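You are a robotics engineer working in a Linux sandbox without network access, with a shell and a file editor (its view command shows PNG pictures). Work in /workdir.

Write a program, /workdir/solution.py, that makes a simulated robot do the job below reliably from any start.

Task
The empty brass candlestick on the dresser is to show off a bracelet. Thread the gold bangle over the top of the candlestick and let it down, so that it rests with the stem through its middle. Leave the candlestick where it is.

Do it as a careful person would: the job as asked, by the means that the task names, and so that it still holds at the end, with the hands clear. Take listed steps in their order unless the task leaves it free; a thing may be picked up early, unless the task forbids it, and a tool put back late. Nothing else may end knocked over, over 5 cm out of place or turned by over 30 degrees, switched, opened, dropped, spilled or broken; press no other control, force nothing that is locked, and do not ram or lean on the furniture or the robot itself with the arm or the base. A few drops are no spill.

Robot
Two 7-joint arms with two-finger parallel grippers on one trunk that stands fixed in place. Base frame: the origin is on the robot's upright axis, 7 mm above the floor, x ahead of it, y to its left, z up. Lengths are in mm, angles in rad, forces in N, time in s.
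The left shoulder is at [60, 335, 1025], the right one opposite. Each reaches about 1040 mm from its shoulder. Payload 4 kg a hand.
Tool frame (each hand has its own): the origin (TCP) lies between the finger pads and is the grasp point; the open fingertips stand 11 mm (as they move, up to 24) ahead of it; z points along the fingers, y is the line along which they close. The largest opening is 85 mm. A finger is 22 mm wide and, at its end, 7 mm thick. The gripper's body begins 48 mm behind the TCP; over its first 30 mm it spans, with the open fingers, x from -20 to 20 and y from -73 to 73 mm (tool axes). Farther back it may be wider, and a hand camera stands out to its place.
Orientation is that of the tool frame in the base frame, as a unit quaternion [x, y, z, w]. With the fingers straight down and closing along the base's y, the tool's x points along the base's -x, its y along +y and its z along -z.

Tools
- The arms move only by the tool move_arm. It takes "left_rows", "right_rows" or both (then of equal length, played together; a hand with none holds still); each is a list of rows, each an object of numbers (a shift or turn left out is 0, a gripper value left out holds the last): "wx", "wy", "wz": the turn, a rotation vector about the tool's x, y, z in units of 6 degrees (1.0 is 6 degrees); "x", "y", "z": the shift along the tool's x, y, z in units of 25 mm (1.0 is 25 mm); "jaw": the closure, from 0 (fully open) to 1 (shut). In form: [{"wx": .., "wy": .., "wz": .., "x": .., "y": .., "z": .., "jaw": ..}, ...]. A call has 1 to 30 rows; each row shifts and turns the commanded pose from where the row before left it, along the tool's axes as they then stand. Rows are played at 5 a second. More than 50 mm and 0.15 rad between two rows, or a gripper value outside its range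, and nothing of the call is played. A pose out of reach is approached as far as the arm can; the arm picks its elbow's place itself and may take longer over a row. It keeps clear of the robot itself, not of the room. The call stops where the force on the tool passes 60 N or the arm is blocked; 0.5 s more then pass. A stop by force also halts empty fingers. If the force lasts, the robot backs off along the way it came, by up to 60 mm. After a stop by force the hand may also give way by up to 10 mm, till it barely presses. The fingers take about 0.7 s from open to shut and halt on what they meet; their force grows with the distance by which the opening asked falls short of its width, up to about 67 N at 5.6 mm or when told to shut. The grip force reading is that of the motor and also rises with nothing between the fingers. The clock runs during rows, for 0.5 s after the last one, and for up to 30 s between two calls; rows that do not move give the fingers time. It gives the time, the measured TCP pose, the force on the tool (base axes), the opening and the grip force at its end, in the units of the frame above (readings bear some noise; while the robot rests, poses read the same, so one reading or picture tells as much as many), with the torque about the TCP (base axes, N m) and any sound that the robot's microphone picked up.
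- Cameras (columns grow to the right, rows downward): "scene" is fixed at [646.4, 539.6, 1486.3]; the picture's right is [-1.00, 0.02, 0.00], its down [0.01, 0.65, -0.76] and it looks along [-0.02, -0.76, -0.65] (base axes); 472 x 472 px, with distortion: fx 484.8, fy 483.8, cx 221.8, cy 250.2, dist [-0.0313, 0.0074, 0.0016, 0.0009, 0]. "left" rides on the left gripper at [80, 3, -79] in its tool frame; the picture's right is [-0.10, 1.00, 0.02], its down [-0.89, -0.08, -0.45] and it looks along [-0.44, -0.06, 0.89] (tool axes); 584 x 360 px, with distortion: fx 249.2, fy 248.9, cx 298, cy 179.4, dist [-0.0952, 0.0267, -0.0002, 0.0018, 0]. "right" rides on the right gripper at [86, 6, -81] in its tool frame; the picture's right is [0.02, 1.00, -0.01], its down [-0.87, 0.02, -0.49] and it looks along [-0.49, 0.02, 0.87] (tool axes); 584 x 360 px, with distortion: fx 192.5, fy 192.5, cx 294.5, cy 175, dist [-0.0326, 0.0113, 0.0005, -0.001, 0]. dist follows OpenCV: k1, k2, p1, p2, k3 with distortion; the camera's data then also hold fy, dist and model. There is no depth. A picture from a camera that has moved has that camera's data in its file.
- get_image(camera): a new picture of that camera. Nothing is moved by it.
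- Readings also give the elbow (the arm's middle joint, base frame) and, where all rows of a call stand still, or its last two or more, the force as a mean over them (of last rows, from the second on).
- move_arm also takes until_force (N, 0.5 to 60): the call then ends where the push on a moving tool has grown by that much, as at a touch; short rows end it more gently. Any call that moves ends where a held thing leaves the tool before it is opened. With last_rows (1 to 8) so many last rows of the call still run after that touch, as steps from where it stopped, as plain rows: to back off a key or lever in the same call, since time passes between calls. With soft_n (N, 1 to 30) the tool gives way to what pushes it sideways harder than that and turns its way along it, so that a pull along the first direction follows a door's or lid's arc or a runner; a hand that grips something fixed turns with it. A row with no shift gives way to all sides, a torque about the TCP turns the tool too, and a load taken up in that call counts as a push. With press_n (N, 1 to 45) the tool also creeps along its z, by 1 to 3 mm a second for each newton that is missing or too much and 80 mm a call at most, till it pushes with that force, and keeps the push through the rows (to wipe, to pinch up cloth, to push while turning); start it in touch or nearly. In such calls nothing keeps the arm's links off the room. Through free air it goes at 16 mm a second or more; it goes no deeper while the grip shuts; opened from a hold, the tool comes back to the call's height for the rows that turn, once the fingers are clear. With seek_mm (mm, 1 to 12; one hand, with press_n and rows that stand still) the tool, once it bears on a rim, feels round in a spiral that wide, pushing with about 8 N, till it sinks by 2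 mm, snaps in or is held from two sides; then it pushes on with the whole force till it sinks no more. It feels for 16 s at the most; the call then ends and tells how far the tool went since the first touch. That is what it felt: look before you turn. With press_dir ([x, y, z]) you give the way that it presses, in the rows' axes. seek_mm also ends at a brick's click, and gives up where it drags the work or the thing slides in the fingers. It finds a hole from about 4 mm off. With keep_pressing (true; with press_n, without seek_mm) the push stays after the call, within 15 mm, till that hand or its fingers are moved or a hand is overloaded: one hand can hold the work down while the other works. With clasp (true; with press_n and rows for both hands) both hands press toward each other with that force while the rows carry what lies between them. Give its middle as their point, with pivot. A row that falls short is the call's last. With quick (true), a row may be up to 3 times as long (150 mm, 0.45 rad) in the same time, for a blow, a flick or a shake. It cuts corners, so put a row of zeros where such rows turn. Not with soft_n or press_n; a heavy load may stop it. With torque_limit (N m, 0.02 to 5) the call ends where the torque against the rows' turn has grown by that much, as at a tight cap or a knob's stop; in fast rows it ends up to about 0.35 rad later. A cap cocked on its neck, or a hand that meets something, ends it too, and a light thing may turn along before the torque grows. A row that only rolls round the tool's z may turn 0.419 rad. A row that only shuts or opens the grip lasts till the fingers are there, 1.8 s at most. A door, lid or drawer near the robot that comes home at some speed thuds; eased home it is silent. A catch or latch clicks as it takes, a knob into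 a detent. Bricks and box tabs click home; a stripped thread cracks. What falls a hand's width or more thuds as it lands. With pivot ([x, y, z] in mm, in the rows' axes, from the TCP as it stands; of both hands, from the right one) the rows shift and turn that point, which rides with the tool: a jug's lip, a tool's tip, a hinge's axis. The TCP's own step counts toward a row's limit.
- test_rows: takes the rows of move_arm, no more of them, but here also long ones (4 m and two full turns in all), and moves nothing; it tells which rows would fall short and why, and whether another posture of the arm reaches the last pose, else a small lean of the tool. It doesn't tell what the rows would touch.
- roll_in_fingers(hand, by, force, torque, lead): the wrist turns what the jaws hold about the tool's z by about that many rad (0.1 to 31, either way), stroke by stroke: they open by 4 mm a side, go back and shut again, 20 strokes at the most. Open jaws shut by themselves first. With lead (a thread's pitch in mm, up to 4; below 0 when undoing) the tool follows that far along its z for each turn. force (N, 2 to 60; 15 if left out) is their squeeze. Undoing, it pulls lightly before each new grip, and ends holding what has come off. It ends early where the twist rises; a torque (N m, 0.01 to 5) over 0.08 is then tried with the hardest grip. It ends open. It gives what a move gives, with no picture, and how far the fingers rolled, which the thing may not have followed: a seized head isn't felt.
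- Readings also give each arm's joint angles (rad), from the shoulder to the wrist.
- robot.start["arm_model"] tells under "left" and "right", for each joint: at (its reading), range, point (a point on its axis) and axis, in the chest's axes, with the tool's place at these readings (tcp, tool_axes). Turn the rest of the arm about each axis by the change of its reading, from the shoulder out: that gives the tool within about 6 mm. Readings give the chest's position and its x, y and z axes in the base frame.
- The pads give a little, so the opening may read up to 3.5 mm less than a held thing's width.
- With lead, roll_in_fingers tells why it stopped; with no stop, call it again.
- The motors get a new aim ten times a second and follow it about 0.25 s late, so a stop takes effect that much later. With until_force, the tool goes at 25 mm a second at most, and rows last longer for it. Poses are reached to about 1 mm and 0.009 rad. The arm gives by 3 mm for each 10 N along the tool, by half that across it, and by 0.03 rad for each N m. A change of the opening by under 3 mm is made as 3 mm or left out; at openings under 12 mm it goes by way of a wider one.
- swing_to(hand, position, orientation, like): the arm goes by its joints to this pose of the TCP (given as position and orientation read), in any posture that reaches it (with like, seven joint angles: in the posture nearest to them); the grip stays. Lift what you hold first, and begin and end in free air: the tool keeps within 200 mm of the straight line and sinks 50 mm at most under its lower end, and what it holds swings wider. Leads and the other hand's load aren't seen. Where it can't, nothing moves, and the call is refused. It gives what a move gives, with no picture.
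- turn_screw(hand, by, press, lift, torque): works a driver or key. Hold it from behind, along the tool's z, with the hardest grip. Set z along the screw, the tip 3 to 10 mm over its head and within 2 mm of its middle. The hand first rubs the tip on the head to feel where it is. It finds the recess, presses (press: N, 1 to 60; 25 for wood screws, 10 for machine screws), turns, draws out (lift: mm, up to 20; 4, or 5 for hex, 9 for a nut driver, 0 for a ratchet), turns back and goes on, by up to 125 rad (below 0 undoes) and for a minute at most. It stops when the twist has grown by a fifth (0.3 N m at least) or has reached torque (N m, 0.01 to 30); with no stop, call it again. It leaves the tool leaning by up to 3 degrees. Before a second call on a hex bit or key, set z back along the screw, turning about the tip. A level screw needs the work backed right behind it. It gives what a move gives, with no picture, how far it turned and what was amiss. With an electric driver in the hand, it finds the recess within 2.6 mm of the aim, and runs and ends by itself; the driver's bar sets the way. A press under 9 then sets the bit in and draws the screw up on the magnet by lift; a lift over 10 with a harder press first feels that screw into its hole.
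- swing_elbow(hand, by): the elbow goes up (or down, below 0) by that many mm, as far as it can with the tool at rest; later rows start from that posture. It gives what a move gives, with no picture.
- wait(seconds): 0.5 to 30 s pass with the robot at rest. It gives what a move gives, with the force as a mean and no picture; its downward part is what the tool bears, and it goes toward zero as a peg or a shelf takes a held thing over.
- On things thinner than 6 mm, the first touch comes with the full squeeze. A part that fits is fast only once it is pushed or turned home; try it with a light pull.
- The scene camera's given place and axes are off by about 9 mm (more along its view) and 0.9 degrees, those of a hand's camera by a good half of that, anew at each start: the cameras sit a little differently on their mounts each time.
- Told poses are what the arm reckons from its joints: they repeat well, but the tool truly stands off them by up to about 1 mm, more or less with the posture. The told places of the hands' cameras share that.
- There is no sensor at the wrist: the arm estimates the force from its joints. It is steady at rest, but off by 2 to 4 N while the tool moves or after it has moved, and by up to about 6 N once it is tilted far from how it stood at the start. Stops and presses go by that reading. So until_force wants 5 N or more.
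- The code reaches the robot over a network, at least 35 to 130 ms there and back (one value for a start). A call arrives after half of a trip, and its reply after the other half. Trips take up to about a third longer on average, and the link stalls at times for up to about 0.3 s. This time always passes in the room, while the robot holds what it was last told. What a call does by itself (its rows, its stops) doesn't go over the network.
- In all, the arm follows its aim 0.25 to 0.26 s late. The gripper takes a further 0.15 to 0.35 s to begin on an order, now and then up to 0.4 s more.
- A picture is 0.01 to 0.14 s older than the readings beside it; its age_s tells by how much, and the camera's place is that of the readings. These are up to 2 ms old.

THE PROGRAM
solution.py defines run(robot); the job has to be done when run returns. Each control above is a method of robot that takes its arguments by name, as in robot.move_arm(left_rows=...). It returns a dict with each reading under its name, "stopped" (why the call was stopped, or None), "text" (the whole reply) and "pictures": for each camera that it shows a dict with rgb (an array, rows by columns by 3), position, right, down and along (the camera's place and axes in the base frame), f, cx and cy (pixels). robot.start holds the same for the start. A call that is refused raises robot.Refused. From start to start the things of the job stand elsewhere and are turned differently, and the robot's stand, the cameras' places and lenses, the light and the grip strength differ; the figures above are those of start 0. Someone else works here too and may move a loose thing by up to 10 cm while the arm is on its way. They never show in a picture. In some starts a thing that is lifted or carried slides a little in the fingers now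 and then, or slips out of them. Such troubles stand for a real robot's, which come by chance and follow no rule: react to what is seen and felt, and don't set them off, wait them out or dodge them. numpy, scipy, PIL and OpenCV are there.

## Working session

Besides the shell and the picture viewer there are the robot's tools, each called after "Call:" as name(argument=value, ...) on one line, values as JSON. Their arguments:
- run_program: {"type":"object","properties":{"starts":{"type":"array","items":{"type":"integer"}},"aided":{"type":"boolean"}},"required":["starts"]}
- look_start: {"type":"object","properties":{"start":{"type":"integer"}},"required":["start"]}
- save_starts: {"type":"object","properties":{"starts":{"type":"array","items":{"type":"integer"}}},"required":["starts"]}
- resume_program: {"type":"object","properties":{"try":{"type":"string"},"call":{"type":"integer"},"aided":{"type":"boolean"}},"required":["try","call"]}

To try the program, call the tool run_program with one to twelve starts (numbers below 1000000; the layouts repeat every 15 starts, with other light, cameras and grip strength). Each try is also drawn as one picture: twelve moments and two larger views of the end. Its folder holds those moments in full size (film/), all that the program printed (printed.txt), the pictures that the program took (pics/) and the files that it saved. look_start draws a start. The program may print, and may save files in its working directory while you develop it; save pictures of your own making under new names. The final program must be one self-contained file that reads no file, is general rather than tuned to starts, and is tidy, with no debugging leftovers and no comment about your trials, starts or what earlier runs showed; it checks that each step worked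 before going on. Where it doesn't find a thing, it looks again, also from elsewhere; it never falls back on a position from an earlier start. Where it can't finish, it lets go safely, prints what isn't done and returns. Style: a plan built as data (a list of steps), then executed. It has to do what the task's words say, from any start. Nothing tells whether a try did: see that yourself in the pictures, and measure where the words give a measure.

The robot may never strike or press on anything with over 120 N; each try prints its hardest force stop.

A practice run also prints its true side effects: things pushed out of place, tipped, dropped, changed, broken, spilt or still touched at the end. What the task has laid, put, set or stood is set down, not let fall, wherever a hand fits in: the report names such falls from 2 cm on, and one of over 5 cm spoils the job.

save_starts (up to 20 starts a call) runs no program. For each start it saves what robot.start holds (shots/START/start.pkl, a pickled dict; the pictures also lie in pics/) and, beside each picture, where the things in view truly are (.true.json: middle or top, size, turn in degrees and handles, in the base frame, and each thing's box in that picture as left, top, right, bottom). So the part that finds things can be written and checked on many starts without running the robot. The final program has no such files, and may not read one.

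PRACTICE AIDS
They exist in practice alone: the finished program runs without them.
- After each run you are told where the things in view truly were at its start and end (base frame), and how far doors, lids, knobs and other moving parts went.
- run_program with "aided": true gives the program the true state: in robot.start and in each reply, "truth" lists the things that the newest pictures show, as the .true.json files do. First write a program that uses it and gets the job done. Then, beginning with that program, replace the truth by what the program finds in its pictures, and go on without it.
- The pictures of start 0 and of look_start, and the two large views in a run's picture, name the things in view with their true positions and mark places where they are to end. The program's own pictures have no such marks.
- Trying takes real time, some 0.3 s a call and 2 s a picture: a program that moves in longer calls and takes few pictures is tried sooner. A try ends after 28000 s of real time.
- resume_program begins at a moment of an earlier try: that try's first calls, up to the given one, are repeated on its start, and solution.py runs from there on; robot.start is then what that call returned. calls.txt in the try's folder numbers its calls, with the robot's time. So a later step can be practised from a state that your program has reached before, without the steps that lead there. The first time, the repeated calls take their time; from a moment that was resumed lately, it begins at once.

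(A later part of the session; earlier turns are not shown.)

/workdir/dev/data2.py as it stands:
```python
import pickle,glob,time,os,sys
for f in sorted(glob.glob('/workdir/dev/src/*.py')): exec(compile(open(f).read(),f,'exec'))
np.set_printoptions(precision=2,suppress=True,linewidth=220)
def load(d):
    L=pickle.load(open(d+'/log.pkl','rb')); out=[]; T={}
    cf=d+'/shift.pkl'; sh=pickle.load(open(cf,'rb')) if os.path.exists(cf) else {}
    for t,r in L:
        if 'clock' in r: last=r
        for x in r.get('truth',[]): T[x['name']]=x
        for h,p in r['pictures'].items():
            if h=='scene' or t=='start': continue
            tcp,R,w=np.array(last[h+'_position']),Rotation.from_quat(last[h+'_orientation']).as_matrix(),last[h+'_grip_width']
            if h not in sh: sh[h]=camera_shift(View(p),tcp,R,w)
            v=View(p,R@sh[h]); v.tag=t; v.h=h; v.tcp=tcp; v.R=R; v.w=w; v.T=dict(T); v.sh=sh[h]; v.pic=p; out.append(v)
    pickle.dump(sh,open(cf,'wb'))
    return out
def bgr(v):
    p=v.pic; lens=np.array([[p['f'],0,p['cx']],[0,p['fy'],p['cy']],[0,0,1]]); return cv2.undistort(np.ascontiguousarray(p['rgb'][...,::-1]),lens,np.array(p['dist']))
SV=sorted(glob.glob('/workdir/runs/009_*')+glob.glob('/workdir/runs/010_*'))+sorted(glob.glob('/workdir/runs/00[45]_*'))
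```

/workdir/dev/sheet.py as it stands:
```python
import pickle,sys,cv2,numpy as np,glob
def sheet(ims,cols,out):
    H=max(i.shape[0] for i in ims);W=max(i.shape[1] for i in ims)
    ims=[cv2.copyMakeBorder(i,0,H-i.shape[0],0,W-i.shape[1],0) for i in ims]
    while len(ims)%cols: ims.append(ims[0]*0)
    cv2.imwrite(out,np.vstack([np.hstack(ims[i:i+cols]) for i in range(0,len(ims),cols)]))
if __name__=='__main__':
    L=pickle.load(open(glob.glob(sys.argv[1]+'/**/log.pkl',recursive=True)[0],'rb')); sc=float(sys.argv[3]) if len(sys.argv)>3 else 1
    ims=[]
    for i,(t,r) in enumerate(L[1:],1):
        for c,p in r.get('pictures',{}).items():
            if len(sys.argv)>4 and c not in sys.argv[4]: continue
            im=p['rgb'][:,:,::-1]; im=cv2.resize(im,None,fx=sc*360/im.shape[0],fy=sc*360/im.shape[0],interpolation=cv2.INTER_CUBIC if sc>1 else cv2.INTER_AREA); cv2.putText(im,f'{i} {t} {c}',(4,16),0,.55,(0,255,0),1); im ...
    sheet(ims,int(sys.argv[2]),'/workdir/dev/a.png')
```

View /workdir/dev/b.png

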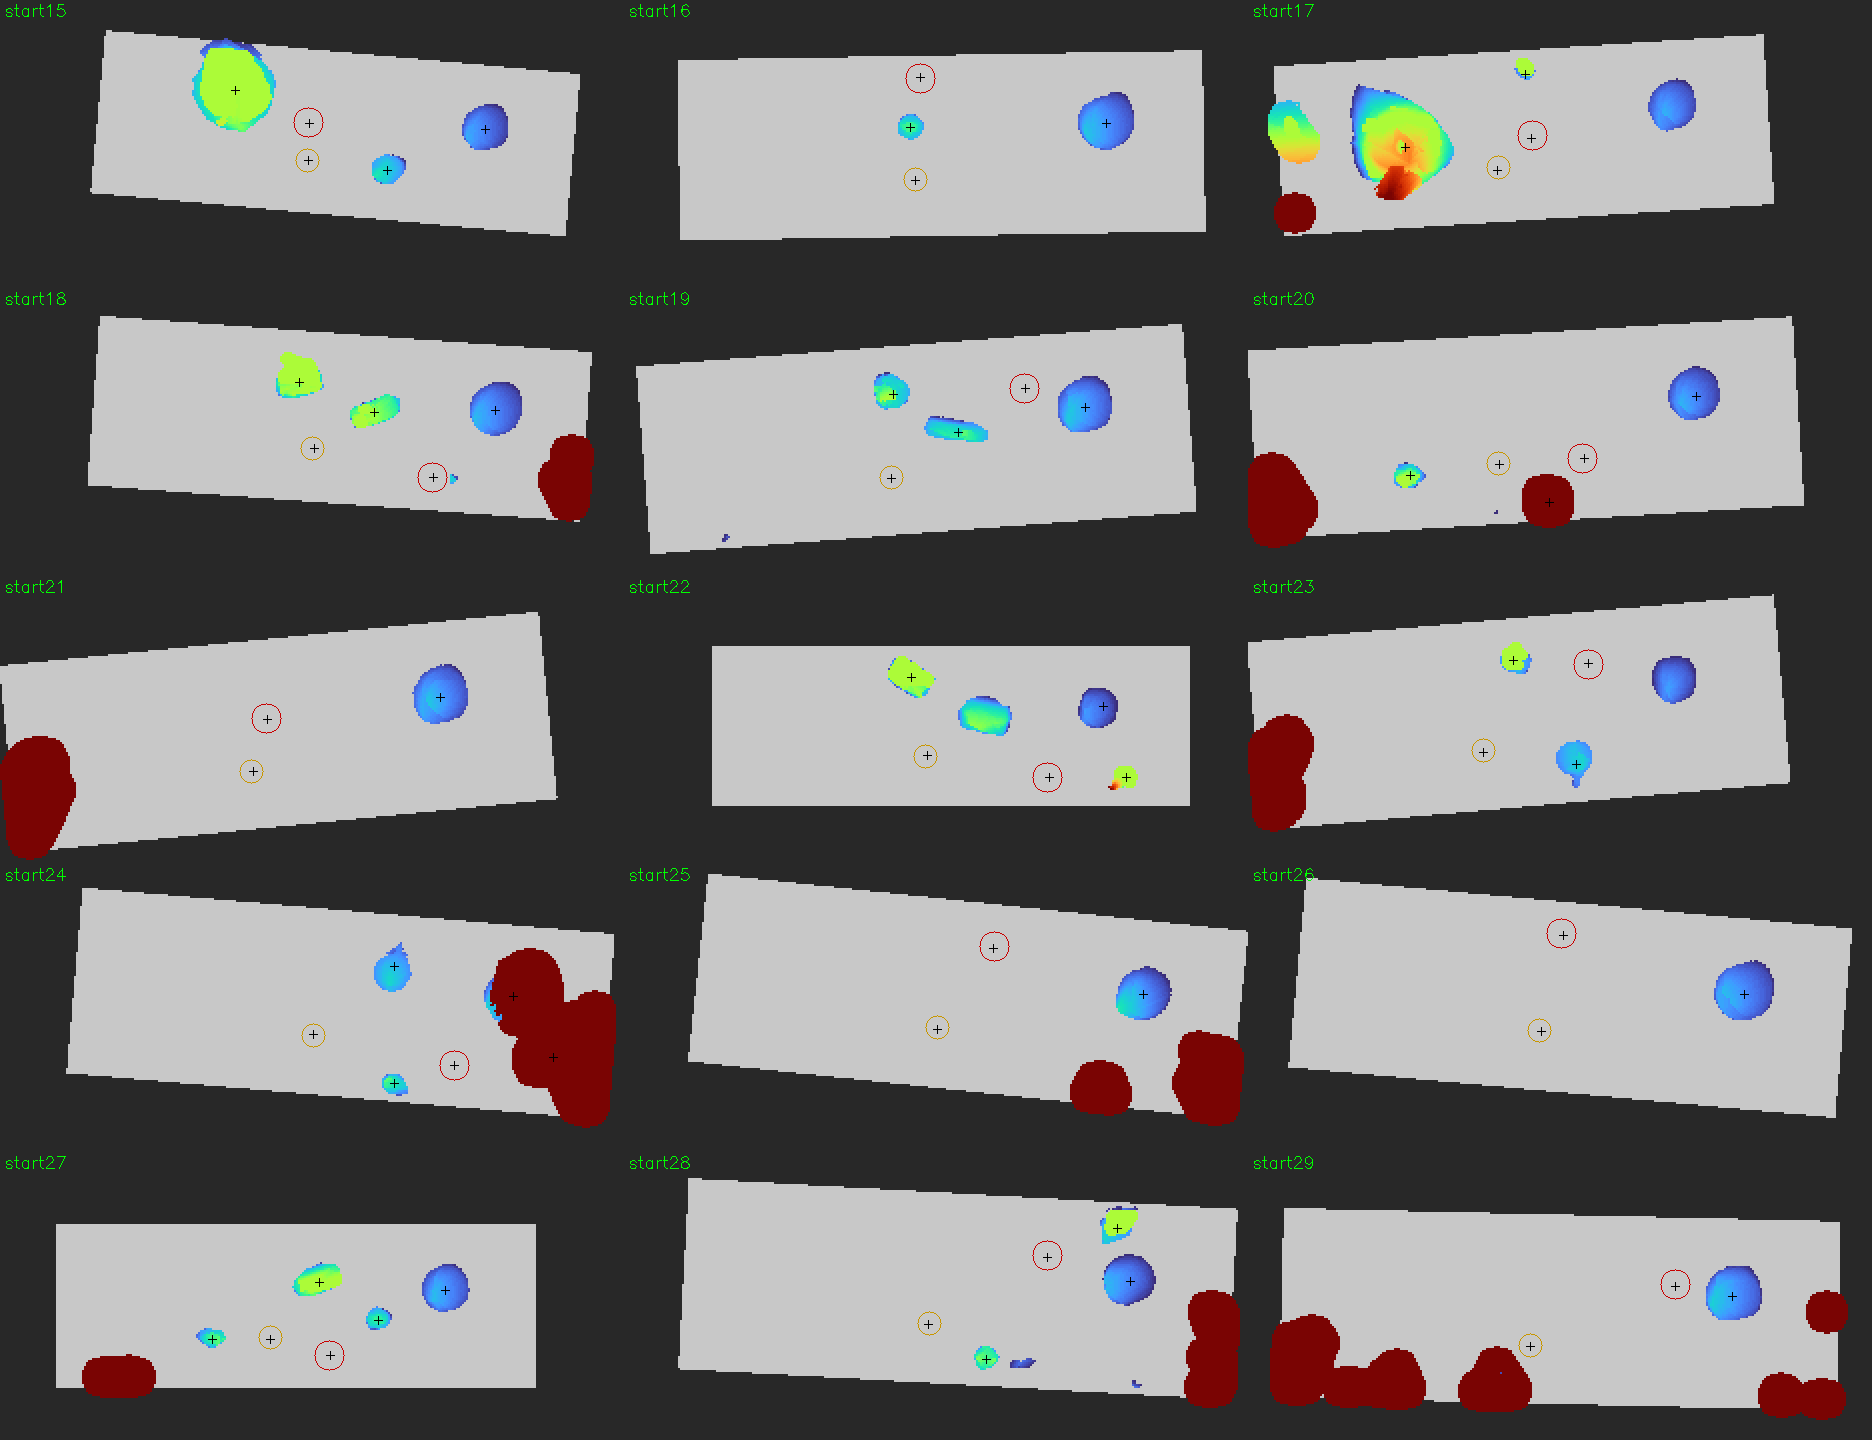

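View /workdir/dev/a.png

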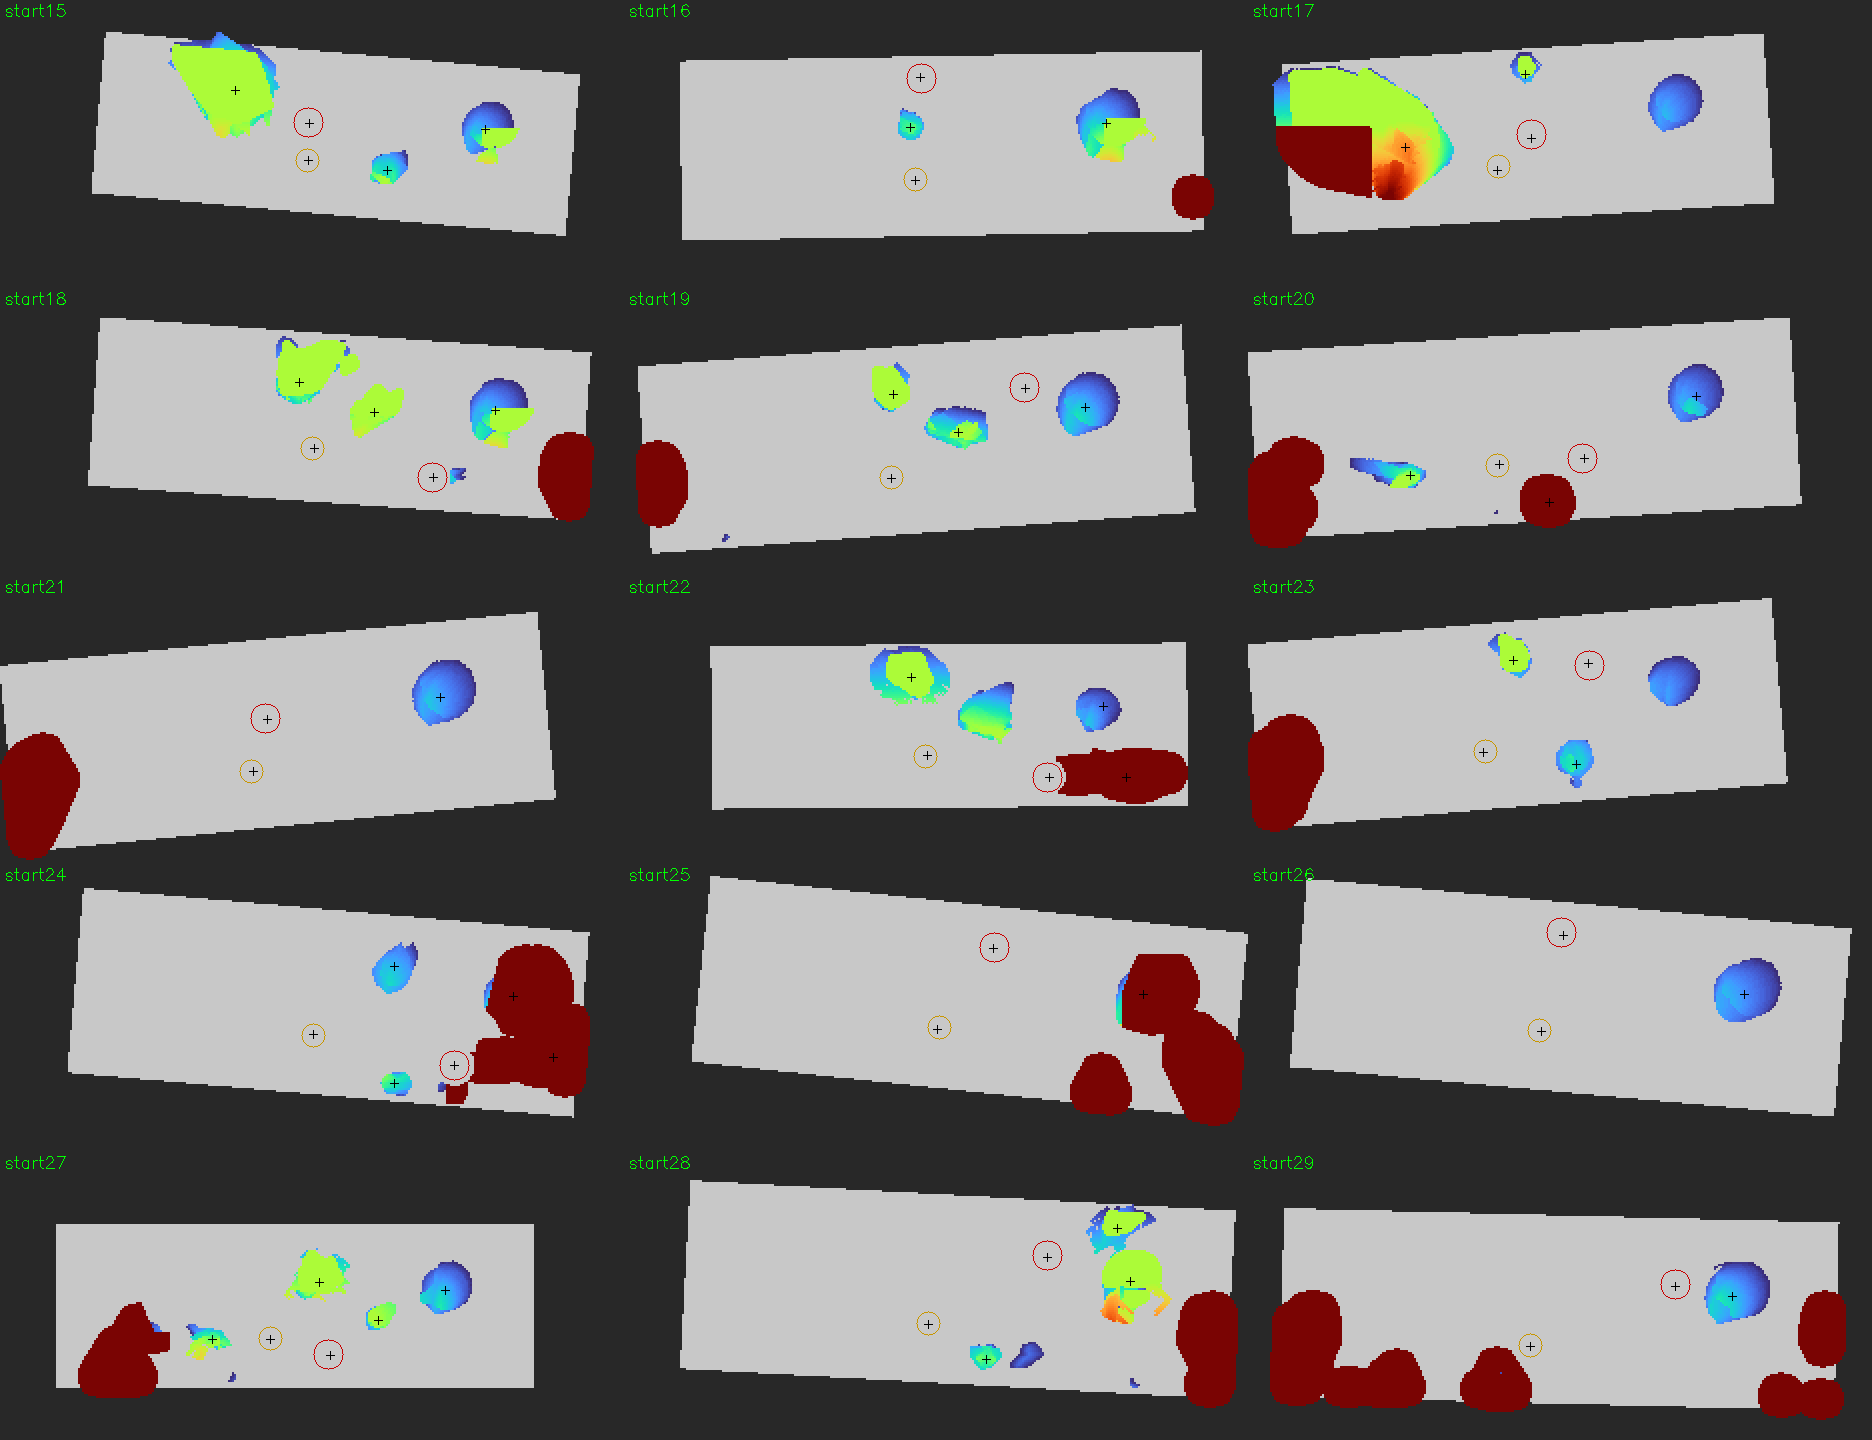

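```bash
cd /workdir/dev && python hm.py "range(12)" 0 15 >/dev/null; cp a.png b.png;  python hm.py "range(4)" 13 28 > /dev/null
```

```text
(no output)
```

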